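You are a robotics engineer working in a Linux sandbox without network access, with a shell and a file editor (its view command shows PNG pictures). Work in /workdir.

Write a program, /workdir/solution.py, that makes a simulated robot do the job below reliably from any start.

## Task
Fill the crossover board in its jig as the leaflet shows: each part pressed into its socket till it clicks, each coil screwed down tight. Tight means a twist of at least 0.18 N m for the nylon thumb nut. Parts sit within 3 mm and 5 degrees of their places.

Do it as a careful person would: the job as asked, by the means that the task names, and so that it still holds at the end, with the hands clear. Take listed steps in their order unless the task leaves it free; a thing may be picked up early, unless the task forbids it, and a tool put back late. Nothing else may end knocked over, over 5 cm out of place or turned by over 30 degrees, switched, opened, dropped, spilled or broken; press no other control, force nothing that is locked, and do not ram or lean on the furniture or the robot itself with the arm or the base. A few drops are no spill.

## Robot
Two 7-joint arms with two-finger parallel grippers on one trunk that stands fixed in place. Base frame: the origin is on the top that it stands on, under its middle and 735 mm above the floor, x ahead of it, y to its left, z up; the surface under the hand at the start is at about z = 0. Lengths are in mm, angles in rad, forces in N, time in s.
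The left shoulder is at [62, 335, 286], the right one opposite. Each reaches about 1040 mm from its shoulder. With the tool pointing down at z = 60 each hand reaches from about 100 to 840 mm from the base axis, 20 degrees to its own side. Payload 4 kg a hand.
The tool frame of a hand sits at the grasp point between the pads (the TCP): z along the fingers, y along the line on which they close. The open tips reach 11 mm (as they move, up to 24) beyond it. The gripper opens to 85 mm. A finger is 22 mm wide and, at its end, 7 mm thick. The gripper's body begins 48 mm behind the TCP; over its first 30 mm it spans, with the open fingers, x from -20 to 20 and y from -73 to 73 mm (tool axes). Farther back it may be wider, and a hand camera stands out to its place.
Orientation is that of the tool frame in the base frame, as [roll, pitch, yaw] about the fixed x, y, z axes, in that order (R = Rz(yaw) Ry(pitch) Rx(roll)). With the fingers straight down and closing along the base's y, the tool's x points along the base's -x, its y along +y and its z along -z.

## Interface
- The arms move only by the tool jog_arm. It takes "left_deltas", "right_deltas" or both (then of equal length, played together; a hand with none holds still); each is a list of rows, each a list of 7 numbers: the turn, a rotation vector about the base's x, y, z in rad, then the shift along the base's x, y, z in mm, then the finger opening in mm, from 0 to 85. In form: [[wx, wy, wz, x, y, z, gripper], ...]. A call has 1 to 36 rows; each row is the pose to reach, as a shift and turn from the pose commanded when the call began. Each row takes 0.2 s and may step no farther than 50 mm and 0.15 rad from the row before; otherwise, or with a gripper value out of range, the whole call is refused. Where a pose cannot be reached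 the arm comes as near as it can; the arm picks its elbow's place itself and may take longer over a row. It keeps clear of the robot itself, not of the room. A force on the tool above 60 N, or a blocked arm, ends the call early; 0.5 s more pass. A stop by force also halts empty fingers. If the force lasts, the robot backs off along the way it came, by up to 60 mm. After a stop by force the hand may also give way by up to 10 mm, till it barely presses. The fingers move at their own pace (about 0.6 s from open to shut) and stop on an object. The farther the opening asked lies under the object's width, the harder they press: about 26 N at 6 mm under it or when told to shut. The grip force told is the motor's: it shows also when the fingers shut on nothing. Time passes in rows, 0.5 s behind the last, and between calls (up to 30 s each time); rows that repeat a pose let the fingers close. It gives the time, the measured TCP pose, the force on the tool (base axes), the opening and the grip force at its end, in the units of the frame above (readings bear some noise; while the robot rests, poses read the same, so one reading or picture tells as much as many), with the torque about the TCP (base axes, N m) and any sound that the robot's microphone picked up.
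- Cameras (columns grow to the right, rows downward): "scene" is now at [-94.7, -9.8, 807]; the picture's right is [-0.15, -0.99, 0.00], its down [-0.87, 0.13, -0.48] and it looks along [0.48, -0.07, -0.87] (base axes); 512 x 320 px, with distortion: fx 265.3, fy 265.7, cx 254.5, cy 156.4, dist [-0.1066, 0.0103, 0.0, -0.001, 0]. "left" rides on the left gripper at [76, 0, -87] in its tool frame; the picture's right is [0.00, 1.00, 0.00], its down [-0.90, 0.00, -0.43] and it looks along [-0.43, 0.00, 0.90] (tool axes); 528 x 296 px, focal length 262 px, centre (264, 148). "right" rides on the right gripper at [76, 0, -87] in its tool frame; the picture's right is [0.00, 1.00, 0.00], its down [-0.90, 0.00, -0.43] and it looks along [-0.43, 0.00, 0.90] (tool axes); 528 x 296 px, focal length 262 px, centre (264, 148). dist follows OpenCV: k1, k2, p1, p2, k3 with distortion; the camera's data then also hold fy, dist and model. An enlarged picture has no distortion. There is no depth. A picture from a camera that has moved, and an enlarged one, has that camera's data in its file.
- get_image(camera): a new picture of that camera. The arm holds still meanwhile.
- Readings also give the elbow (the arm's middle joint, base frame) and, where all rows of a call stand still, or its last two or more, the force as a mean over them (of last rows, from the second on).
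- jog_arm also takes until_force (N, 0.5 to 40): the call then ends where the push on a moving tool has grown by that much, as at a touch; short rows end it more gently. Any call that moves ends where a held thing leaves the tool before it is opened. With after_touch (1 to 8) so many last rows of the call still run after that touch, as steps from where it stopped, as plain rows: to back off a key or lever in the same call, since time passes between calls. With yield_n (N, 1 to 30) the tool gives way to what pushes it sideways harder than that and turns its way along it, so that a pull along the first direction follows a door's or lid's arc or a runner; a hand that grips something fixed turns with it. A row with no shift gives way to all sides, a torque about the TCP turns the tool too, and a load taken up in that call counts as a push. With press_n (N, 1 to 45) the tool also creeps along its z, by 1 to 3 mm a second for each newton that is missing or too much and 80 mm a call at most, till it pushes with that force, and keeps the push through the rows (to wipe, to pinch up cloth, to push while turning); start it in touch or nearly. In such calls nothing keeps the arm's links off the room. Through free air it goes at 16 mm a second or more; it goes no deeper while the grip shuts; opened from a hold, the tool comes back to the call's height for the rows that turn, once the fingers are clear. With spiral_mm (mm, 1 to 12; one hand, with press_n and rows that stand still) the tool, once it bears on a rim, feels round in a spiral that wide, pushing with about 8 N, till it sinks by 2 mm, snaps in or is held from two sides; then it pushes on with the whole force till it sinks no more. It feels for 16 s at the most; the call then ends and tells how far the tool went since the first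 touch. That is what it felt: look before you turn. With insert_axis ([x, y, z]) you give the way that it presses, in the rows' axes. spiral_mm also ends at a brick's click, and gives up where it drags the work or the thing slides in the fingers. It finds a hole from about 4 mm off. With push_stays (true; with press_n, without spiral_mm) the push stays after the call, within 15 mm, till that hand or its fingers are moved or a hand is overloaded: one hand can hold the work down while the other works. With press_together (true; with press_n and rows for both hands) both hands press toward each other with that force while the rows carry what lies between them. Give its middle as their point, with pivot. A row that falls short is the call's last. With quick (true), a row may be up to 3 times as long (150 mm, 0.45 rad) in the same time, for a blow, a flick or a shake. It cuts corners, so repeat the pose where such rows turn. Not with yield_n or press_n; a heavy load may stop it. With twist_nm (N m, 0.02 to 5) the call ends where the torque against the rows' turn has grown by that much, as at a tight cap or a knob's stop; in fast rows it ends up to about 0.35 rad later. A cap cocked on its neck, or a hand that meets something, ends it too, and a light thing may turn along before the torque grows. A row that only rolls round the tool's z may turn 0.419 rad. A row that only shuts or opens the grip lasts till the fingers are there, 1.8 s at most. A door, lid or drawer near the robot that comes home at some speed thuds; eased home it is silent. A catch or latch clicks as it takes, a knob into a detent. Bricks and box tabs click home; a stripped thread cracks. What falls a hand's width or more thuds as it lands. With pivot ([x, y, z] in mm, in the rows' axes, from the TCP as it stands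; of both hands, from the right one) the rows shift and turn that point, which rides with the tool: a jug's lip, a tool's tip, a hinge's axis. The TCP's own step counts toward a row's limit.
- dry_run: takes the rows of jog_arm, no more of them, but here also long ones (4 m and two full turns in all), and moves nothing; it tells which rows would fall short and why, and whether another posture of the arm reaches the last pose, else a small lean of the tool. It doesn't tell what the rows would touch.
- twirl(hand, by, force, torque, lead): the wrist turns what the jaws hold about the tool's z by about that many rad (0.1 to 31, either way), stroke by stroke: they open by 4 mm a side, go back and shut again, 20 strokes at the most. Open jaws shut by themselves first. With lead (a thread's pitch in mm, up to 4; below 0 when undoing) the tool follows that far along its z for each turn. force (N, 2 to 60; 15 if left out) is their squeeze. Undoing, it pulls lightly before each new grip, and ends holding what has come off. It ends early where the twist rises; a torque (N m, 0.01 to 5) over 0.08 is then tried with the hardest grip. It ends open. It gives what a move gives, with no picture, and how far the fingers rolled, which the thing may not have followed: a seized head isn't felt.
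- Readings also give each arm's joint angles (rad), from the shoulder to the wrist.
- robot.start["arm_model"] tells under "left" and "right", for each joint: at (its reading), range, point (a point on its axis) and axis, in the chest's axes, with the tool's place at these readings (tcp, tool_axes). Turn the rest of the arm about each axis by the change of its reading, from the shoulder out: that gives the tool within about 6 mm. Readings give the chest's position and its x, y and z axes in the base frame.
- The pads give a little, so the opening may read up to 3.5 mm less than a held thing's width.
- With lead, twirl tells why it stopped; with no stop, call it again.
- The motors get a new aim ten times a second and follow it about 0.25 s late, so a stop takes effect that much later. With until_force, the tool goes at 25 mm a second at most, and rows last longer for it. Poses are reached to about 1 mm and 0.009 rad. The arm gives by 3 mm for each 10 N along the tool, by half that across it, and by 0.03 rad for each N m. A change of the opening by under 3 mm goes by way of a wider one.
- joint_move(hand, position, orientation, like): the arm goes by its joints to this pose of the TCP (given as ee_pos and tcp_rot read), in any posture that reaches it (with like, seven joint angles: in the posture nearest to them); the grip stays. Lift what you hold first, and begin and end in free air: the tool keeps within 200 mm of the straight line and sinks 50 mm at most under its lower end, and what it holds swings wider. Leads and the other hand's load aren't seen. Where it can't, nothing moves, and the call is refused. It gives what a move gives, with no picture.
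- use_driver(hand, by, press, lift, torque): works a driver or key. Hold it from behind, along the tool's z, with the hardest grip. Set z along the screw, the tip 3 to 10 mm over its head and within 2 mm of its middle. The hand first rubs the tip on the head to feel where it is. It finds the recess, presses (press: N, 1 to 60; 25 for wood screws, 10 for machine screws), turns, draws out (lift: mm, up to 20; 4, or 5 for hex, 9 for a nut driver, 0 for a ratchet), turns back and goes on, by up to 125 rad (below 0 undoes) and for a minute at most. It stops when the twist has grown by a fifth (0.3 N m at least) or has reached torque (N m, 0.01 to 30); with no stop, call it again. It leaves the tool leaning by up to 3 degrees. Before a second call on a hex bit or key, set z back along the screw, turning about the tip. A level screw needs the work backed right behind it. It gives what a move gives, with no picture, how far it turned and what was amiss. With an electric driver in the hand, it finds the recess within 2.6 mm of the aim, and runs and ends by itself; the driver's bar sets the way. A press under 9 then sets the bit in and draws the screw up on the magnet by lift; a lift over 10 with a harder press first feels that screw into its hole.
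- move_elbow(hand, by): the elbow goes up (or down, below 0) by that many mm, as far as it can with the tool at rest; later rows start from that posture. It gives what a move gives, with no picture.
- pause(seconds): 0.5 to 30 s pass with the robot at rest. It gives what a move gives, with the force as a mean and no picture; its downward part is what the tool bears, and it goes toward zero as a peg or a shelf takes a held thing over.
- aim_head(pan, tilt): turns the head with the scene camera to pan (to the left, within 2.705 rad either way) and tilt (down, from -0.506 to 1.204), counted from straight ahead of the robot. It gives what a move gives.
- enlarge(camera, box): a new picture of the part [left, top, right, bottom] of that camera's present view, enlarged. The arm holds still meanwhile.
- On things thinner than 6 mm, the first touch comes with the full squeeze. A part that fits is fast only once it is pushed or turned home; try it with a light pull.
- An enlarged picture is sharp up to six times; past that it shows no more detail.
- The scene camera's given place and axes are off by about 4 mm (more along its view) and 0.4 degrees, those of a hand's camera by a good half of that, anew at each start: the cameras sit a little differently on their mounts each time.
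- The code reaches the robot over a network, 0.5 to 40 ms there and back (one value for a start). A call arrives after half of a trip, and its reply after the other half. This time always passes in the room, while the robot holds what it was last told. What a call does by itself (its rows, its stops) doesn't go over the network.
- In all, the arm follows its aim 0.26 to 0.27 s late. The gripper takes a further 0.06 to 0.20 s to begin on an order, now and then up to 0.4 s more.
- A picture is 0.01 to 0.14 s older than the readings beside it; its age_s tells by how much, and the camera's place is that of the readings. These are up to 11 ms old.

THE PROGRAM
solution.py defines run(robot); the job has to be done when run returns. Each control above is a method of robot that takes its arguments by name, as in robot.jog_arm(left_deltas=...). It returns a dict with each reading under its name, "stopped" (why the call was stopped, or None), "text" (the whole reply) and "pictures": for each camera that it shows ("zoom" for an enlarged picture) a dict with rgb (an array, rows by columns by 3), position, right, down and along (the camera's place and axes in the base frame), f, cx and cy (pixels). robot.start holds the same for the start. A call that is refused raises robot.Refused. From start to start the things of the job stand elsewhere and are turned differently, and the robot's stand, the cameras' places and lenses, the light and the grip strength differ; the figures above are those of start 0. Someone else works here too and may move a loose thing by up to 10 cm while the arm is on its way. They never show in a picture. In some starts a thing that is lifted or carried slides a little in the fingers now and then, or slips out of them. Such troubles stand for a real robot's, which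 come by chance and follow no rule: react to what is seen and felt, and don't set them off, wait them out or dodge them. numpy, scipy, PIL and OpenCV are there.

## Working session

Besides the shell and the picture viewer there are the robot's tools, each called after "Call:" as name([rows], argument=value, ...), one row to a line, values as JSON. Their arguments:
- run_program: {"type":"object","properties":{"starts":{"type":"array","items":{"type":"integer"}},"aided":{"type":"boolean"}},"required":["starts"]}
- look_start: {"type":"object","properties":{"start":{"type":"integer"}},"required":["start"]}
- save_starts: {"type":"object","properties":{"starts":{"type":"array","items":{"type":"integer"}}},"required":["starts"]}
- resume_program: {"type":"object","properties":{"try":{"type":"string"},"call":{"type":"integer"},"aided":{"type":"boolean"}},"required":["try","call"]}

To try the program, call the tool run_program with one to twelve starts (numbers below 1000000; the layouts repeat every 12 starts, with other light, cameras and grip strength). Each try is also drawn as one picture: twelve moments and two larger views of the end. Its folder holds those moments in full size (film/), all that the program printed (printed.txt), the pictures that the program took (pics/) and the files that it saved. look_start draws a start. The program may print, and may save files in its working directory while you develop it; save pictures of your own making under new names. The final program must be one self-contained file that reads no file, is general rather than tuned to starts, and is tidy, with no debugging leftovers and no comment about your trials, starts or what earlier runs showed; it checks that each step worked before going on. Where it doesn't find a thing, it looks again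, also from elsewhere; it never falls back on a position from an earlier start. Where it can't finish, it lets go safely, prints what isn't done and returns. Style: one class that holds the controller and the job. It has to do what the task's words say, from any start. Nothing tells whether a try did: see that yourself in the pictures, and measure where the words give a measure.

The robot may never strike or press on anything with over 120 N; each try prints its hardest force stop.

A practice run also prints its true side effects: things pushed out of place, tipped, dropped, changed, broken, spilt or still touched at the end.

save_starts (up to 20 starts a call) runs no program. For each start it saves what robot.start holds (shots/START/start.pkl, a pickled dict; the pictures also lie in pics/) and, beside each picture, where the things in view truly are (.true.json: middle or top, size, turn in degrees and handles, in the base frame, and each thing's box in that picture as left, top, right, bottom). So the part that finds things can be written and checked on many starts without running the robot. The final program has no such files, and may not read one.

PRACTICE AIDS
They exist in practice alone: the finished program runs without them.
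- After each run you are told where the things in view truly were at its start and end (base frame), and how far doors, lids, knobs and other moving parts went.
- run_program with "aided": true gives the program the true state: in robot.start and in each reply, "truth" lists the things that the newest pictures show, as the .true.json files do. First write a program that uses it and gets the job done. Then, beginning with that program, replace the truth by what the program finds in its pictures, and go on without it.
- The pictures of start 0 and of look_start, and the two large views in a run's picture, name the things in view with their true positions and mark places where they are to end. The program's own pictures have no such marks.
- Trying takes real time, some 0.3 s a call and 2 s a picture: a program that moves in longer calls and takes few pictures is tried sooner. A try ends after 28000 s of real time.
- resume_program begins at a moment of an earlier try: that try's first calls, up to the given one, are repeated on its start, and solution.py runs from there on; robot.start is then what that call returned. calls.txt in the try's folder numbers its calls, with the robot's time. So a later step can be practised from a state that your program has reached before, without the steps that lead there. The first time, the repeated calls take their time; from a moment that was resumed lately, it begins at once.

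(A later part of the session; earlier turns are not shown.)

```bash
cd /workdir && cat src/00_head.py src/10_geometry.py src/15_arm.py src/20_fit.py
```

```text
"""Fill the crossover board: coils onto their studs, thumb nuts tight, then the plug-in parts.

The plug-in parts lie on their sides. One hand picks a part up, the other takes it over by its top
end, and presses it into its socket. Things are measured by fitting their edges in enlarged pictures
of the hand cameras, which are first calibrated on the rings of the sockets.

Lengths are in mm and poses are 4 x 4 matrices. A part's frame sits in the middle of its body, with
x along its row of pins and z from the pins to its top. The board's frame sits on top of its middle
socket, with x toward the studs.
"""
from bisect import bisect_left
from functools import lru_cache
from itertools import islice, product
from types import SimpleNamespace as Record

import cv2
import numpy as np
from scipy.optimize import least_squares, minimize
from scipy.spatial.transform import Rotation

HANDS = ("left", "right")
DEG = np.pi / 180
X, Y, Z = np.eye(3)


def kind_of_part(colour, size, pitch=0.0, bore=0.0, is_round=False, takes_wires=False):
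    return Record(colour=colour, half=np.array(size) / 2, pitch=pitch, bore=bore, is_round=is_round, takes_wires=takes_wires)


KINDS = {
    "large coil": kind_of_part("coil", (55.8, 55.8, 24), bore=7.4, is_round=True),
    "medium coil": kind_of_part("coil", (45.8, 45.8, 20), bore=7.4, is_round=True),
    "small coil": kind_of_part("coil", (35.8, 35.8, 17), bore=7.4, is_round=True),
    "thumb nut": kind_of_part("white", (23.6, 23.6, 14), bore=6.6, is_round=True),
    "resistor": kind_of_part("white", (30, 11, 16), pitch=21),
    "red capacitor": kind_of_part("red", (26, 11, 20), pitch=18),
    "yellow capacitor": kind_of_part("yellow", (32, 18, 28), pitch=24),
    "blue capacitor": kind_of_part("blue", (20, 20, 34), pitch=8, is_round=True),
    "fuse": kind_of_part("orange", (20, 9, 16), pitch=13),
    "grey terminal block": kind_of_part("grey", (21, 14, 17), pitch=10.5, takes_wires=True),
    "green terminal block": kind_of_part("green", (21, 14, 17), pitch=10.5, takes_wires=True),
    "rack": kind_of_part("wood", (110, 210, 12)),
    "carton": kind_of_part("wood", (158, 239, 80)),
}
# A nut is a dished wheel on a narrower boss: radius and height of the wheel's two rims, and the depth of the dish.
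NUT_RIMS, NUT_DISH = ((11.45, 7.0), (11.7, -3.5)), 1.2
PIN_LENGTH = 6.0
LIMB_RADIUS = 54.0
# Turned farther inward than this, an arm would reach round the pole that carries the head.
POLE_BEARING = 1.9
HAND_CAMERA = np.array([[0, -0.9018, -0.4321, 76], [1, 0, 0, 0], [0, -0.4321, 0.9018, -87], [0, 0, 0, 1]])

# How far a hand comes in along its fingers, and the wrist's stroke on a nut (rad).
APPROACH = 55.0
STROKE = 4.4
# The fingers are told to close this far under a part's width.
SQUEEZE = 9.0
# The twists (N m) tried on a nut in turn, for fingers that slip on it; all are over the 0.18 that is asked for.
NUT_TORQUES = (0.3, 0.27, 0.24, 0.24, 0.24)
# The play of each open finger beside a part, the room then wanted round the hand, and what that choice costs.
GRIP_PLAYS = ((5, 3, 0), (3, 2, 0.8), (2, 1, 2))

# The leaflet: each stud's coil and place, and in their order the parts with their sockets (x, y, turn).
STUDS = (("large coil", 57, 88), ("medium coil", 57, 0), ("small coil", 57, -85))
SOCKETS = (
    ("resistor", 0, 76, 0), ("resistor", 0, 0, 0), ("resistor", 0, -38, 0),
    ("red capacitor", -48, 66, 90), ("red capacitor", -48, -66, 90),
    ("yellow capacitor", 0, 38, 0), ("yellow capacitor", 0, -76, 0),
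    ("blue capacitor", 0, 114, 0), ("blue capacitor", 0, -114, 0),
    ("fuse", -48, 22, 90),
    ("green terminal block", -48, 110, 90), ("grey terminal block", -48, -22, 90), ("grey terminal block", -48, -110, 90),
)
SOCKET_HEIGHT = 7.0
SOCKET_LEVEL = 20.8
STUD_EXCESS = 10.0
THREAD_LENGTH = 6.7
BENCH_HALF_WIDTH = 590.0

# The corners of the tent that the leaflet forms, over the middle of its footprint.
LEAFLET = np.array([(x, y, z) for x, z in ((-96, 0), (96, 0), (61, 257)) for y in (-211, 211)], float)

# Ranges of hue and saturation, once the table has its usual tint.
TABLE_TINT = np.float32([0.95, 1.0, 1.05])
HUES = {"red": (340, 8, 0.5, 1), "orange": (8, 33, 0.62, 1), "yellow": (40, 68, 0.62, 1), "green": (95, 158, 0.35, 1),
        "teal": (162, 200, 0.4, 1), "blue": (202, 250, 0.55, 1), "wood": (12, 48, 0.2, 0.95)}


# ---------------------------------------------------------------- poses and solids

def unit(v):
    v = np.asarray(v, float)
    return v / np.maximum(np.linalg.norm(v, axis=-1, keepdims=True), 1e-9)


def turn(axis, angle):
    """Rotation matrices about the coordinate axis 0, 1 or 2, for an angle or an array of angles."""
    c, s = np.cos(angle), np.sin(angle)
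    i, j = (axis + 1) % 3, (axis + 2) % 3
    R = np.zeros(np.shape(angle) + (3, 3))
    R[..., axis, axis] = 1
    R[..., i, i], R[..., j, j], R[..., j, i], R[..., i, j] = c, c, s, -s
    return R


def spin(vector):
    return Rotation.from_rotvec(vector).as_matrix()


def spin_of(R):
    return Rotation.from_matrix(R).as_rotvec()


def axes(z, x):
    """The rotation with this z axis whose x axis is nearest to the given one."""
    z = unit(z)
    y = unit(np.cross(z, x))
    return np.stack([np.cross(y, z), y, z + 0 * y], -1)


def pose(p=(0, 0, 0), R=np.eye(3)):
    p, R = np.asarray(p, float), np.asarray(R, float)
    T = np.zeros(np.broadcast_shapes(p.shape[:-1], R.shape[:-2]) + (4, 4))
    T[..., :3, :3], T[..., :3, 3], T[..., 3, 3] = R, p, 1
    return T


def inverse(T):
    return np.linalg.inv(T)


def placed(T, points):
    """Points (n, 3) given in the frame or frames T, in the outer frame."""
    return np.asarray(points, float) @ np.swapaxes(T[..., :3, :3], -1, -2) + T[..., None, :3, 3]


def shifted(T, by):
    return pose(T[..., :3, 3] + by, T[..., :3, :3])


def gap(A, B):
    """Distance and angle between two poses."""
    return np.linalg.norm(A[:3, 3] - B[:3, 3]), np.linalg.norm(spin_of(A[:3, :3] @ B[:3, :3].T))


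def straight(A, B, step=40.0):
    """Poses along the straight way from one pose to another."""
    distance, angle = gap(A, B)
    shares = np.linspace(0, 1, int(max(distance / step, angle / 0.13)) + 2)[1:, None]
    return pose(A[:3, 3] + shares * (B - A)[:3, 3], spin(shares * spin_of(B[:3, :3] @ A[:3, :3].T)) @ A[:3, :3])


def solid(T, half, is_round=False):
    """A box, or a cylinder about its z axis."""
    return Record(T=T, half=np.asarray(half, float), is_round=is_round)


def block(x, y, z, T=np.eye(4), is_round=False):
    """The solid between these limits in the frame T."""
    limits = np.sort([x, y, z], axis=1)
    return solid(T @ pose(limits.mean(1)), (limits[:, 1] - limits[:, 0]) / 2, is_round)


def moved(T, solids):
    return [solid(T @ s.T, s.half, s.is_round) for s in solids]


def distance_to(solids, points):
    """Signed distance from points (.., 3) to the nearest of the solids."""
    nearest = np.full(points.shape[:-1], np.inf)
    for s in solids:
        local = np.abs((points - s.T[:3, 3]) @ s.T[:3, :3])
        out = local - s.half
        if s.is_round:
            out[..., 0], out[..., 1] = np.hypot(local[..., 0], local[..., 1]) - s.half[0], -s.half[0]
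        inside = np.minimum(np.maximum(np.maximum(out[..., 0], out[..., 1]), out[..., 2]), 0)
        out = np.maximum(out, 0)
        nearest = np.minimum(nearest, np.sqrt(np.einsum("...i,...i", out, out)) + inside)
    return nearest


def clearance(solids, points, enough=20.0, floor=0.0):
    """The distance from points (.., 3) to the solids and to the floor level, as far as it is less than enough."""
    result, flat = np.minimum(points[..., 2] - floor, enough), points.reshape(-1, 3)
    low, high = flat.min(0), flat.max(0)
    for s in solids:
        extent = np.abs(s.T[:3, :3]) @ s.half + enough
        if (s.T[:3, 3] - extent < high).all() and (s.T[:3, 3] + extent > low).all():
            result = np.minimum(result, distance_to([s], points))
    return result


def skin(s, spacing):
    """Points on a solid's surface."""
    ticks = [np.linspace(-h, h, int(np.ceil(2 * h / spacing)) + 1) for h in s.half]
    grid = np.stack(np.meshgrid(*ticks), -1).reshape(-1, 3)
    grid = grid[np.isclose(np.abs(grid), s.half).any(1)]
    if s.is_round:
        grid[:, :2] = unit(grid[:, :2]) * np.abs(grid[:, :2]).max(1, keepdims=True)
    return placed(s.T, grid)


def hidden(solids, points, eye, swell=0.0):
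    """Whether one of the solids stands between the eye and each point."""
    result = np.zeros(points.shape[:-1], bool)
    for s in solids:
        start = (points - s.T[:3, 3]) @ s.T[:3, :3]
        way = (eye - points) @ s.T[:3, :3] + 1e-9
        ends = (-(s.half + swell) - start) / way, (s.half + swell - start) / way
        enter, leave = np.minimum(*ends), np.maximum(*ends)
        if s.is_round:
            a, b = (way[..., :2] ** 2).sum(-1), (way * start)[..., :2].sum(-1)
            root = np.sqrt(np.maximum(b * b - a * ((start[..., :2] ** 2).sum(-1) - (s.half[0] + swell) ** 2), 0))
            enter[..., 0], leave[..., 0] = (-b - root) / a, (-b + root) / a
        result |= np.maximum(enter.max(-1), 0) < np.minimum(leave.min(-1), 1)
    return result


def part_solids(name, T=np.eye(4)):
    """A part's body, and a slab round its pins."""
    kind = KINDS[name]
    solids = [solid(T, kind.half, kind.is_round)]
    if kind.pitch:
        w, foot = kind.pitch / 2 + 0.7, -kind.half[2]
        solids.append(block((-w, w), (-0.7, 0.7), (foot - PIN_LENGTH, foot), T))
    return solids


def tip_reach(opening):
    """How far the finger tips stand beyond the TCP."""
    return np.sqrt(57.5 ** 2 - (opening / 2 - 5.5) ** 2) - 33.3


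def finger_solids(opening):
    tip, solids = tip_reach(opening), []
    for x, inner, outer, back, front in ((11, 0, 7, 37.5, 0), (7.5, 7, 13.2, 40, 6.5), (12, 0, 31, 57, 38)):
        solids += [block((-x, x), side * (opening / 2 + np.array([inner, outer])), (tip - back, tip - front))
                   for side in (1, -1)]
    return solids


def link_solids(opening):
    """The bars on which the fingers swing."""
    knuckle, corner = np.array([0, opening / 2, tip_reach(opening) - 51]), np.array([0, 56 + 0.1 * opening, -63.5 - 0.26 * opening])
    bars = ((knuckle + 24.5 * Y, corner, 14), (corner, np.array([0, 36, -80]), 14), (knuckle + [0, 6, -8], np.array([0, 13, -76]), 20))
    return [solid(pose(mirror * (a + b) / 2, axes(mirror * (b - a), X)), (width, 7, np.linalg.norm(b - a) / 2 + 6))
            for a, b, width in bars for mirror in (X + Y + Z, X - Y + Z)]


@lru_cache(maxsize=None)
def hand_solids(opening):
    """The gripper with its cameras and the wrist, in the tool frame."""
    return finger_solids(opening) + link_solids(opening) + [
        block((-20, 20), (-28, 28), (-66, -48)),
        block((-20, 20), (-42, 42), (-100, -66)),
        block((-38, 38), (-38, 38), (-275, -100), is_round=True),
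        block((-53, -30), (-17, 17), (-123, -82)),
        block((64, 100), (-14, 14), (-117, -81)),
        block((35, 70), (-6, 6), (-127, -103)),
        block((35, 80), (-46, 46), (-170, -131)),
    ]


@lru_cache(maxsize=None)
def hand_skin(opening):
    """Points on the fingers, and points on the rest of the hand."""
    solids = hand_solids(opening)
    return (np.vstack([skin(s, 5.5) for s in solids[:2]] + [skin(s, 8) for s in solids[2:4]]),
            np.vstack([skin(s, 14) for s in solids[4:8]] + [skin(s, 21) for s in solids[8:]]))


# ---------------------------------------------------------------- the arms

def arm_of(model, chest):
    """An arm's links and axes with all joints at zero."""
    P, A = np.vstack([model["point"], model["tcp"]]) + chest, unit(model["axis"])
    R = np.array(model["tool_axes"]).T
    for i, angle in enumerate(model["at"]):
        back = spin(-angle * A[i])
        P[i + 1:], A[i + 1:], R = (P[i + 1:] - P[i]) @ back.T + P[i], A[i + 1:] @ back.T, back @ R
    axis = np.abs(A).argmax(1)
    low, high = np.array(model["range"]).T
    upper, fore, hand = np.diff(P[[1, 3, 5, 7], 2])
    return Record(axis=axis, sign=np.sign(A[np.arange(7), axis]), base=P[0], links=np.diff(P, axis=0), tool=np.round(R),
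                  low=low, high=high, shoulder=np.r_[P[0, :2], P[1, 2]], upper=upper, fore=fore, hand=hand)


def forward(arm, q):
    """The places of the joints (.., 7, 3) and the tool's pose."""
    R, places = np.eye(3), [np.broadcast_to(arm.base, q.shape[:-1] + (3,))]
    for i in range(7):
        R = R @ turn(arm.axis[i], arm.sign[i] * q[..., i])
        places.append(places[-1] + R @ arm.links[i])
    return np.stack(places[:-1], -2), pose(places[-1], R @ arm.tool)


def ball_joint(R):
    return np.stack([np.arctan2(R[..., 1, 2], R[..., 0, 2]), np.arccos(np.clip(R[..., 2, 2], -1, 1)),
                     np.arctan2(R[..., 2, 1], -R[..., 2, 0])], -1)


def backward(arm, T, swivel):
    """Joint angles for tool poses and swivels of the elbow (broadcast), and their room to the limits."""
    wrist = T[..., :3, 3] - arm.hand * T[..., :3, 2]
    aim, a, b = wrist - arm.shoulder + np.zeros(np.shape(swivel) + (3,)), arm.upper, arm.fore
    for _ in range(3):
        way = unit(aim)
        bend = np.arccos(np.clip(((aim * aim).sum(-1) - a * a - b * b) / (2 * a * b), -1, 1))
        up = unit(Z - way * way[..., 2:])
        out = up * np.cos(swivel)[..., None] + np.cross(way, up) * np.sin(swivel)[..., None]
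        lift = np.arctan2(b * np.sin(bend), a + b * np.cos(bend))[..., None]
        z, y = way * np.cos(lift) + out * np.sin(lift), np.cross(out, way)
        upper = np.stack([np.cross(y, z), y, z], -1)
        rest = np.swapaxes(upper @ turn(1, bend), -1, -2) @ T[..., :3, :3] @ arm.tool.T
        q = np.concatenate([ball_joint(upper), bend[..., None], ball_joint(rest)], -1) * arm.sign
        leans_back = np.abs(q[..., 2]) > 2
        q[leans_back, :3] = q[leans_back, :3] * [1, -1, 1] - np.pi * np.sign(q[leans_back, :3]) * [1, 0, 1]
        miss = wrist - forward(arm, q)[0][..., 5, :]
        aim = aim + miss
    room = np.minimum(q - arm.low, arm.high - q)
    room[..., 3] = np.minimum(3 * (arm.high[3] - q[..., 3]), q[..., 3] - 0.15)
    room[..., 5] = np.minimum(room[..., 5], np.abs(q[..., 5]))
    return q, np.where(np.linalg.norm(miss, axis=-1) < 4, room.min(-1), -1.0)


def posture(arm, T):
    """Joint angles for tool poses with the elbow up, and their strain: 0 at ease, infinite out of reach."""
    q, room = backward(arm, T[..., None, :, :], np.array([0, -20, 20]) * DEG)
    strain = 6 * np.maximum(0.65 - np.maximum(room, 0), 0) ** 2 + np.maximum(np.abs(q[..., 4]) - 1.6, 0)
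    return q[..., 0, :], np.where((room[..., 0] > 0.12) & (q[..., 0, 0] < POLE_BEARING), strain @ [0.5, 0.25, 0.25], np.inf)


def limb_points(places):
    """Points along the upper arm and the forearm."""
    share = np.linspace(0, 1, 7)[:, None]
    return np.concatenate([places[..., [a], :] * (1 - share) + places[..., [b], :] * share for a, b in ((1, 3), (3, 5))], -2)[..., 2:, :]


def rod(a, b, radius, excess=0.0):
    return solid(pose((a + b) / 2, axes(b - a, (0.6, 0.7, 0.4))), (radius, radius, np.linalg.norm(b - a) / 2 + excess), True)


def limb_solids(places):
    """The upper arm and the forearm."""
    return [rod(places[1], places[3], LIMB_RADIUS + 12, 45), rod(places[3], places[5], LIMB_RADIUS, 45)]


def trunk_solids(arms):
    """What stands still of the robot: the head's pole with its foot and plate, and the arms' bases."""
    return [rod(0 * Z, 42 * Z, 51), block((-110, 66), (-27, 27), (55, 92)), rod(np.r_[-6, 0, 80], np.r_[-140, 0, 650], 22)] + [
        s for arm in arms for s in (rod(arm.base * [1, 1, 0], arm.base, 49), rod(arm.base, arm.shoulder, 57, 30))]


def other(hand):
    return HANDS[hand == "left"]


# The turns of the tool, and the lines of sight in its camera, among which a viewpoint is chosen.
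LOOKING_DOWN = np.array([spin(tilt * DEG * turn(2, way * DEG) @ X) @ turn(2, yaw * DEG) @ axes(-Z, X)
                         for tilt, way in [(0, 0), *product((22, 44), range(0, 360, 45))] for yaw in range(0, 360, 30)])
SIGHT_LINES = unit(list(product((-0.38, 0, 0.38), (-0.3, -0.03), [1])))

# The ways tried between two poses: the height to rise to at both ends, and a station between (bearing, reach, height).
DETOURS = [(0, None), (90, None), (130, None), (180, None), (130, (-15, 380, 230)), (250, None), (200, (-15, 380, 230)), (330, None),
           *product((0, 140, 220), product((-20, -45, 15), (450, 320, 560), (180, 320)))]

# ---------------------------------------------------------------- fitting shapes to pictures

EDGE, TUBE, PIN, MARK = range(4)


def project(view, points):
    local = (points - view.T[:3, 3]) @ view.T[:3, :3]
    return view.centre + view.f * local[..., :2] / np.maximum(local[..., 2:], 1)


def on_level(view, pixels, z):
    """Where the rays through these pixels meet the height z."""
    flat = (np.asarray(pixels, float) - view.centre) / view.f
    ray = np.concatenate([flat, np.ones_like(flat[..., :1])], -1) @ view.T[:3, :3].T
    return view.T[:3, 3] + ray * (z - view.T[2, 3]) / np.minimum(ray[..., 2:], -1e-3)


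def in_picture(view, pixels, border=2):
    return ((pixels >= border) & (pixels < np.array(view.rgb.shape[1::-1]) - 1 - border)).all(-1)


def sample(image, pixels):
    """The image's values at a two-dimensional array of pixels."""
    return cv2.remap(image, pixels.astype(np.float32), None, cv2.INTER_LINEAR, borderMode=cv2.BORDER_REPLICATE)


@lru_cache(maxsize=None)
def edges_of(name):
    """Points along a part's edges: place, direction, the two faces' normals, rounding and sort."""
    kind, rows = KINDS[name], []
    half, bevel = kind.half, 0.3 if kind.bore else 0.8

    def along(length):
        return np.linspace(1.5 - length, length - 1.5, max(4, int(length * 0.7)))

    if kind.is_round:
        rims, dish = (NUT_RIMS, NUT_DISH) if name == "thumb nut" else (((half[0], half[2]), (half[0], -half[2])), 0)
        for angle, end in product(np.arange(36) * 10 * DEG, (1, -1)):
            out, way = turn(2, angle) @ X, turn(2, angle) @ Y
            radius, height = rims[end < 0]
            rows.append((out * (radius - bevel) + Z * (height - end * bevel), way, out, end * Z, bevel, EDGE))
            if kind.bore and round(angle / DEG) % 20 == 0:
                rows.append((out * kind.bore / 2 + end * Z * (half[2] - dish), way, end * Z, end * Z, 0, MARK))
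        if kind.colour != "coil":
            rows += [(z * Z, side * Z, 0 * Z, 0 * Z, half[0], TUBE) for z in along(half[2]) for side in (1, -1) if z > rims[1][1]]
    else:
        for i, a, b in product(range(3), (1, -1), (1, -1)):
            way, n1, n2 = np.roll(np.eye(3), -i, 0) * [[1], [a], [b]]
            rows += [((n1 + n2) * (half - bevel) + way * t, way, n1, n2, bevel, EDGE) for t in along(half[i])]
    if kind.pitch:
        rows += [(side * kind.pitch / 2 * X - (half[2] + d) * Z, Z, 0 * Z, 0 * Z, 0, PIN)
                 for side in (1, -1) for d in np.linspace(1.2, 5.2, 6)]
    if kind.takes_wires:
        for face, x, (out, way), side, t in product((Y, -Y), (5.4, -5.4), ((X, Z), (Z, X)), (3, -3), (1.4, -1.4)):
            rows.append((face * half + [x, 0, -0.5] + side * out + t * way, way, face, face, 0, MARK))
    point, way, n1, n2, radius, sort = map(np.array, zip(*rows))
    return Record(point=point, way=way, n1=n1, n2=n2, radius=radius, sort=sort)


def outline(name, T, view, blinds=()):
    """A part's edges at one or many poses: places, pixels, outward normals in the picture and weights."""
    e, kind = edges_of(name), KINDS[name]
    R = T[..., :3, :3]
    eye = (view.T[:3, 3] - T[..., None, :3, 3]) @ R
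    sight = unit(eye - e.point)
    facing = (sight * e.n1).sum(-1), (sight * e.n2).sum(-1)
    front, back = np.maximum(*facing), np.minimum(*facing)
    out = unit(np.cross(e.way, sight))
    out *= np.where((out * (e.n1 + e.n2)).sum(-1) < 0, -1, 1)[..., None]
    crease = (back > 0) & (e.sort == EDGE)
    local = e.point + e.radius[:, None] * np.where(crease[..., None], unit(e.n1 + e.n2), out)
    weight = np.where(crease, 0.4 * np.clip(back * 8, 0, 1), front > 0)
    weight = np.where(e.sort == MARK, np.clip(front * 4 - 0.8, 0, 1), weight)
    steep = np.abs((sight * e.way).sum(-1)) > 0.95
    weight = np.where((e.sort == TUBE) | (e.sort == PIN), ~steep, weight)
    pins = e.sort == PIN
    weight[..., pins] *= ~hidden(part_solids(name)[:1], local[..., pins, :], eye, 0.6)
    points = placed(T, local) if T.ndim == 2 else local @ np.swapaxes(R, -1, -2) + T[:, None, :3, 3]
    pixels = project(view, points)
    way = project(view, points + e.way @ np.swapaxes(R, -1, -2)) - pixels
    normal = unit(way[..., ::-1] * [1, -1])
    outward = project(view, points + out @ np.swapaxes(R, -1, -2)) - pixels
    normal *= np.where((normal * outward).sum(-1) < 0, -1, 1)[..., None]
    weight *= in_picture(view, pixels) & ~hidden(blinds, points, view.T[:3, 3], 0.7)
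    rim = ((e.sort == EDGE) & ~crease) | (e.sort == TUBE)
    return Record(points=points, pixels=pixels, normal=normal, weight=weight, rim=rim, pins=pins, kind=kind)


def edge_tensor(view):
    """The colour gradient's structure tensor, in units of the picture's faint edges."""
    if view.tensor is None:
        image = cv2.GaussianBlur(np.sqrt(view.rgb.astype(np.float32) + 6), (0, 0), 0.9)
        gx, gy = cv2.Sobel(image, cv2.CV_32F, 1, 0) / 8, cv2.Sobel(image, cv2.CV_32F, 0, 1) / 8
        tensor = np.dstack([(gx * gx).sum(-1), (gx * gy).sum(-1), (gy * gy).sum(-1)])
        grain = np.sqrt(np.median(tensor[..., 0] + tensor[..., 2]))
        view.tensor = tensor / max(0.16, 3 * grain) ** 2
    return view.tensor


def edge_strength(tensor, normal):
    """How strong an edge with this normal is."""
    c, s = normal[..., 0], normal[..., 1]
    across = tensor[..., 0] * c * c + 2 * tensor[..., 1] * c * s + tensor[..., 2] * s * s
    along = tensor[..., 0] + tensor[..., 2] - across
    return np.maximum(np.sqrt(np.maximum(across, 0)) - 0.8 * np.sqrt(np.maximum(along, 0)), 0)


def pixels_per_mm(view, point):
    return view.f / max((point - view.T[:3, 3]) @ view.T[:3, 2], 1)


def rough_fits(name, views, poses, shifts, slack, count):
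    """The best of these poses, each at the best of the shifts, by edges within the slack and by colour."""
    centre, total = poses[:, :3, 3].mean(0), 0
    bins = turn(2, np.arange(12) * 15 * DEG)[:, :2, 0]
    for view in views:
        scale = pixels_per_mm(view, centre)
        size = 2 * int(slack * scale) + 1
        strength = [edge_strength(edge_tensor(view), normal).astype(np.float32) for normal in bins]
        maps = [cv2.blur(cv2.dilate(s / (s + 1), np.ones((size, size))), (size, size)) - 0.4 for s in strength]
        colour = colour_map(view, KINDS[name].colour)
        maps = np.pad(np.array(maps + [0.5 * (colour - 0.5)], np.float32), ((0, 0), (1, 1), (1, 1)))
        _, height, width = maps.shape
        move = np.rint(project(view, centre + shifts) - project(view, centre)).astype(np.int32)
        scores = []
        for some in np.array_split(poses, 1 + len(poses) * len(shifts) // 12000):
            o = outline(name, some, view, view.blinds if len(poses) < 200 else ())
            order = np.argsort(-o.weight, 1, kind="stable")[:, :(o.weight > 0).sum(1).max():1 + (len(poses) > 500)]
            pixels, normal = (np.take_along_axis(a, order[..., None], 1) for a in (o.pixels, o.normal))
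            weight, rim = (np.take_along_axis(a, order, 1) for a in (o.weight, o.rim))
            layer = np.rint(np.arctan2(normal[..., 1], normal[..., 0]) / (15 * DEG)).astype(np.int32) % 12
            score = 0
            for at, layers, weights in ((pixels, layer, weight),
                                        ((pixels - normal * (slack + 1) * scale)[:, ::2], 12, (weight * rim)[:, ::2] * 2)):
                at = np.rint(at).astype(np.int32) + 1
                u = np.clip(at[..., 0, None] + move[:, 0], 0, width - 1)
                v = np.clip(at[..., 1, None] + move[:, 1], 0, height - 1)
                found = maps.ravel()[(np.asarray(layers)[..., None] * height + v) * width + u]
                score = score + (weights[:, None].astype(np.float32) @ found)[:, 0]
            scores.append(score)
        total = total + np.vstack(scores)
    best, fits = total.argmax(1), []
    for k in np.argsort(-total.max(1)):
        T = shifted(poses[k], shifts[best[k]])
        if all(gap(T, other)[0] > 2 * slack or gap(T, other)[1] > 14 * DEG for other in fits):
            fits.append(T)
        if len(fits) == count:
            break
    return fits


def fine_fit(name, views, T, prior, reaches=(2.5, 2, 1.5, 1.2, 0.9, 0.6, 0.5, 0.4)):
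    """Pull a pose onto the edges in the views. The prior is a pose and a 6 x 6 stiffness (shift, turn)."""
    home, stiffness = prior
    for reach in reaches:
        A = stiffness + np.diag([0.1] * 3 + [10] * 3)
        b = stiffness @ np.r_[home[:3, 3] - T[:3, 3], spin_of(home[:3, :3] @ T[:3, :3].T)]
        for view in views:
            o, scale = outline(name, T, view, view.blinds), pixels_per_mm(view, T[:3, 3])
            use = o.weight > 0
            if use.sum() < 4:
                continue
            span = np.where(o.pins[use], max(reach, 1.5), max(reach, 1.5 / scale))[:, None]
            steps = span * np.linspace(-1, 1, 41)
            normal = o.normal[use, None]
            strength = edge_strength(sample(edge_tensor(view), o.pixels[use, None] + normal * steps[..., None] * scale), normal)
            peaks = (strength[:, 1:-1] >= strength[:, :-2]) & (strength[:, 1:-1] > strength[:, 2:])
            merit = peaks * np.sqrt(strength[:, 1:-1]) * (1 - 0.7 * (steps / span)[:, 1:-1] ** 2)
            k, rows = merit.argmax(1) + 1, np.arange(len(steps))
            blurred = np.minimum(strength, 3)
            offset = np.where(o.pins[use], (blurred * steps).sum(1) / (blurred.sum(1) + 1e-6), steps[rows, k])
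            found = np.where(o.pins[use], strength.max(1), strength[rows, k] * (merit.max(1) > 0))
            weight = o.weight[use] * found / (found + 1) / (1 + (offset / (0.5 * span[:, 0])) ** 2) / 0.3 ** 2
            points = o.points[use]
            way = np.stack([((project(view, points + d) - o.pixels[use]) * normal[:, 0]).sum(-1) for d in np.eye(3)], -1)
            J = np.hstack([way, np.cross(points - T[:3, 3], way)]) / scale
            A, b = A + J.T @ (J * weight[:, None]), b + J.T @ (weight * offset)
        step = np.linalg.solve(A, b)
        T = pose(T[:3, 3] + step[:3], spin(step[3:]) @ T[:3, :3])
    return T


def judge(name, views, T):
    """How well a pose explains the views: a score to compare poses, and shares that edges and colour bear out."""
    score, weight, rims, colours, pins = 0, 1, [], [], []
    for view in views:
        o, scale = outline(name, T, view, view.blinds), pixels_per_mm(view, T[:3, 3])
        normal = o.normal[:, None]
        steps = np.where(o.pins, 0.9, 0.3)[:, None, None] * np.linspace(-1, 1, 7)[:, None] * scale
        strength = edge_strength(sample(edge_tensor(view), o.pixels[:, None] + normal * steps), normal).max(1)
        strength = strength / (strength + 1)
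        colour = sample(colour_map(view, o.kind.colour), o.pixels[:, None] + normal * scale * np.array([[-1.2], [1.5]]))
        score += o.weight @ (strength - 0.35 + 0.4 * o.rim * (colour[:, 0] - colour[:, 1] - 0.3))
        weight, seen = weight + o.weight.sum(), o.weight > 0
        rims += list(strength[seen & o.rim])
        colours += list(colour[seen & o.rim, 0])
        pins += list(strength[seen & o.pins])
    share = [np.sum(v) / max(len(v), least) for v, least in ((rims, 10), (colours, 10), (pins, 1))]
    return Record(name=name, T=T, score=score, quality=score / weight, edges=share[0], colour=share[1], pins=share[2], seen=weight)


def stiffness_of(R, shift, angle):
    """Stiffness for a prior with these spreads (mm, degrees) along and about the axes R."""
    K = np.zeros((6, 6))
    K[:3, :3] = R / np.square(shift) @ R.T
    K[3:, 3:] = R / np.square(np.multiply(angle, DEG)) @ R.T
    return K


def lying_fit(name, views, T, reaches=(2.5, 2, 1.5, 1.2, 0.9, 0.6, 0.5, 0.4)):
    """A fine fit that keeps the height and the tilt; a round part may roll."""
    R = T[:3, :3]
    stiffness = stiffness_of(np.eye(3), (20, 20, 0.03), (0.05, 0.05, 20))
    if KINDS[name].is_round and abs(R[2, 2]) < 0.5:
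        stiffness[3:, 3:] = stiffness_of(axes(Z, R[:, 2]), (1, 1, 1), (30, 0.05, 20))[3:, 3:]
    return fine_fit(name, views, T, (T, stiffness), reaches)


def grid_of(reach, step, heights=(0,)):
    ticks = np.arange(-reach, reach + step / 2, step)
    return np.array(list(product(ticks, ticks, heights)), float)


def window(view, point, radius, scale):
    """The piece of a view round a point, at about so many pixels to the mm."""
    zoom, middle = min(1.0, scale / pixels_per_mm(view, point)), project(view, point)
    reach, size = radius * pixels_per_mm(view, point), np.array(view.rgb.shape[1::-1])
    (left, top), (right, bottom) = np.clip(middle - reach, 0, size - 24).astype(int), np.clip(middle + reach, 24, size).astype(int)
    centre = (view.centre - (left, top) + 0.5) * zoom - 0.5

    def cut(image):
        return cv2.resize(image[top:bottom, left:right], None, fx=zoom, fy=zoom, interpolation=cv2.INTER_AREA)

    piece = new_view(cut(view.rgb), view.f * zoom, centre, view.T, view.blinds)
    colour_map(view, "white")
    piece.colours = {name: cut(mask) for name, mask in view.colours.items()}
    return piece
```

```bash
cd /workdir && cat src/28_parts.py
```

```text
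# ---------------------------------------------------------------- measuring a loose part

def names_for(colour):
    """The parts that a spot of this colour may be."""
    alike = ("white", "grey") if colour in ("white", "grey") else (colour,)
    return [name for name, kind in KINDS.items() if kind.colour in alike]


def measured_part(name, T, failures=0):
    """What is kept of a part. A spot is kept in the same way, but has no name and no pose."""
    return Record(name=name, T=T, colour=KINDS[name].colour, place=T[:3, 3], strength=2, failures=failures)


def extent(name, way):
    """How far a part's body reaches from its middle along directions in its own frame."""
    kind, way = KINDS[name], np.abs(way)
    return np.hypot(way[..., 0], way[..., 1]) * kind.half[0] + way[..., 2] * kind.half[2] if kind.is_round else way @ kind.half


def resting_turns(name):
    """The ways in which a part can rest on a level surface."""
    kind, side, yaws = KINDS[name], turn(0, 90 * DEG), turn(2, np.arange(0, 360, 6) * DEG)
    if kind.bore:
        return [np.eye(3)[None], yaws[:30] @ side]
    if kind.is_round:
        return [np.vstack([yaws @ side @ turn(2, roll * DEG) for roll in (0, 60, 120)]), yaws[:30:3] @ side @ side]
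    return [yaws @ side, yaws[:30] @ side @ side, yaws @ turn(1, 90 * DEG)]


def leaning_turns(name):
    """Turns that cover the ways in which a part can lean on something."""
    kind, side = KINDS[name], turn(0, 90 * DEG)
    leans = spin(np.vstack([tilt * DEG * turn(2, np.arange(0, 360, 360 / count) * DEG) @ X for tilt, count in ((14, 6), (30, 12), (46, 16))]))
    if kind.bore:
        return leans
    if kind.is_round:
        return np.array([turn(2, yaw * DEG) @ turn(0, tilt * DEG) for yaw in range(0, 360, 10) for tilt in (0, 25, 45, 60, 75, 105, 120, 135)])
    return (turn(2, np.arange(0, 360, 12) * DEG)[:, None] @ np.vstack([leans @ side, np.eye(3)[None]])).reshape(-1, 3, 3)


def lowest(name, T):
    return T[2, 3] - extent(name, T[2, :3])


def free_fit(name, views, T, reaches=(3.5, 3, 2.5, 2, 1.5, 1.2, 0.9, 0.6, 0.5, 0.4)):
    """A fine fit that may tilt and rise, but not sink into the table."""
    T = fine_fit(name, views, T, (T, stiffness_of(np.eye(3), (5, 5, 5), (20, 20, 20))), reaches)
    if lowest(name, T) < -0.2:
        T = shifted(T, -lowest(name, T) * Z)
        T = fine_fit(name, views, T, (T, stiffness_of(np.eye(3), (5, 5, 0.03), (3, 3, 20))), reaches[-4:])
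    return judge(name, views, T)


def best_of(fits):
    return max(fits, key=lambda fit: fit.score)


def rather(fit, rival):
    """A fit, unless its less likely rival explains the views clearly better."""
    return rival if rival.score > fit.score + 0.12 * abs(fit.score) + 4 else fit


def polished(name, views, fit):
    """The best of the level fits right round this one."""
    close = [window(view, fit.T[:3, 3], KINDS[name].half.max() + 16, 4) for view in views]
    poses = pose(fit.T[:3, 3], turn(2, np.arange(-4, 5) * DEG) @ fit.T[:3, :3])
    fits = [judge(name, views, lying_fit(name, views, T, (0.7, 0.5, 0.4))) for T in rough_fits(name, close, poses, grid_of(2.4, 0.4), 0.3, 3)]
    return best_of([fit] + fits)


def measure(name, views, place, levels=(0,), taken=()):
    """The pose of a part near a place that explains the views best, if it rests on one of these levels."""
    coarse, fits = [window(view, place, KINDS[name].half.max() + 36, 2.2) for view in views], []
    shifts = grid_of(18, 1.5)
    shifts = shifts[(np.linalg.norm(shifts, axis=1) < 20) & ((distance_to(taken, place + shifts) > 3) | ~shifts.any(1))]
    for level, turns in product(levels, resting_turns(name)):
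        poses = pose(np.r_[place[:2], level + extent(name, turns[0, 2])], turns)
        fits += [judge(name, views, lying_fit(name, views, T))
                 for T in rough_fits(name, coarse, poses, shifts, 1.0, 4 if len(turns) > 1 and not fits else 1)]
    fit = best_of(polished(name, views, fit) for fit in sorted(fits, key=lambda fit: -fit.score)[:2])
    if fit.quality < 0.08 and fit.colour < 0.5:
        return fit
    poses = pose(np.r_[fit.T[:2, 3], max(levels) + KINDS[name].half.min()], leaning_turns(name))
    shifts = grid_of(7.5, 2.5, np.arange(min(levels) - max(levels), 12, 3.5))
    starts = [fit.T] + (rough_fits(name, coarse, poses, shifts, 1.6, 8) if fit.quality < 0.72 else [])
    return rather(fit, best_of(free_fit(name, views, T) for T in starts))


def identify(views, spot, levels, taken):
    """The parts that the views seem to show at a spot, apart from the solids already taken."""
    names, parts = names_for(spot.colour), []
    for name, kind in KINDS.items():
        if kind.colour in HUES and kind.colour != "wood" and name not in names:
            if sample(colour_map(views[0], kind.colour), project(views[0], spot.place + grid_of(12, 3))[None]).mean() > 0.25:
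                names.append(name)
    for fit in sorted((measure(name, views, spot.place, levels, taken) for name in names), key=lambda fit: -fit.score):
        body = part_solids(fit.name, fit.T)[0]
        is_plausible = fit.quality > 0.27 and fit.score > 26 and fit.colour > 0.25
        if is_plausible and distance_to(taken, np.vstack([skin(body, 6), fit.T[None, :3, 3]])).min() > -3:
            parts.append(fit)
            taken = [*taken, body]
    return parts


def measure_held(name, views, tool, T):
    """A held part's pose: it may have slid and turned between the pads, and a round one about its own axis."""
    kind, R = KINDS[name], tool[:3, :3]
    stiffness = stiffness_of(R, (4, 0.1, 4), (0.4, 10, 0.4))
    if kind.is_round:
        stiffness[3:, 3:] = stiffness_of(axes(T[:3, 2], R[:, 1]), (1, 1, 1), (10, 0.4 if kind.bore else 1, 25))[3:, 3:]
    close = [window(view, T[:3, 3], kind.half.max() + 22, 3.5) for view in views]
    poses = pose(T[:3, 3], spin(np.arange(-30, 31, 3)[:, None] * DEG * R[:, 1]) @ T[:3, :3])
    slid = rough_fits(name, close, poses, grid_of(9, 0.75)[:, [0, 2, 1]] @ R.T, 0.5, 4)

    def fitted(start, reaches=(0.9, 0.7, 0.5, 0.4, 0.3)):
        return judge(name, views, fine_fit(name, views, start, (start, stiffness), reaches))

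    fit = best_of([fitted(T), fitted(T, (2, 1.5, 1.2, 0.9, 0.6, 0.4, 0.3))] + [fitted(P) for P in slid if gap(P, T)[0] < 2.5 and gap(P, T)[1] < 0.1])
    fit = rather(fit, best_of(map(fitted, slid)))
    if kind.is_round and kind.pitch:
        turned = best_of(judge(name, views, fit.T @ pose(R=turn(2, angle * DEG))) for angle in range(10, 180, 10))
        fit = fitted(turned.T) if turned.score > fit.score + 1 else fit
    return fit
```

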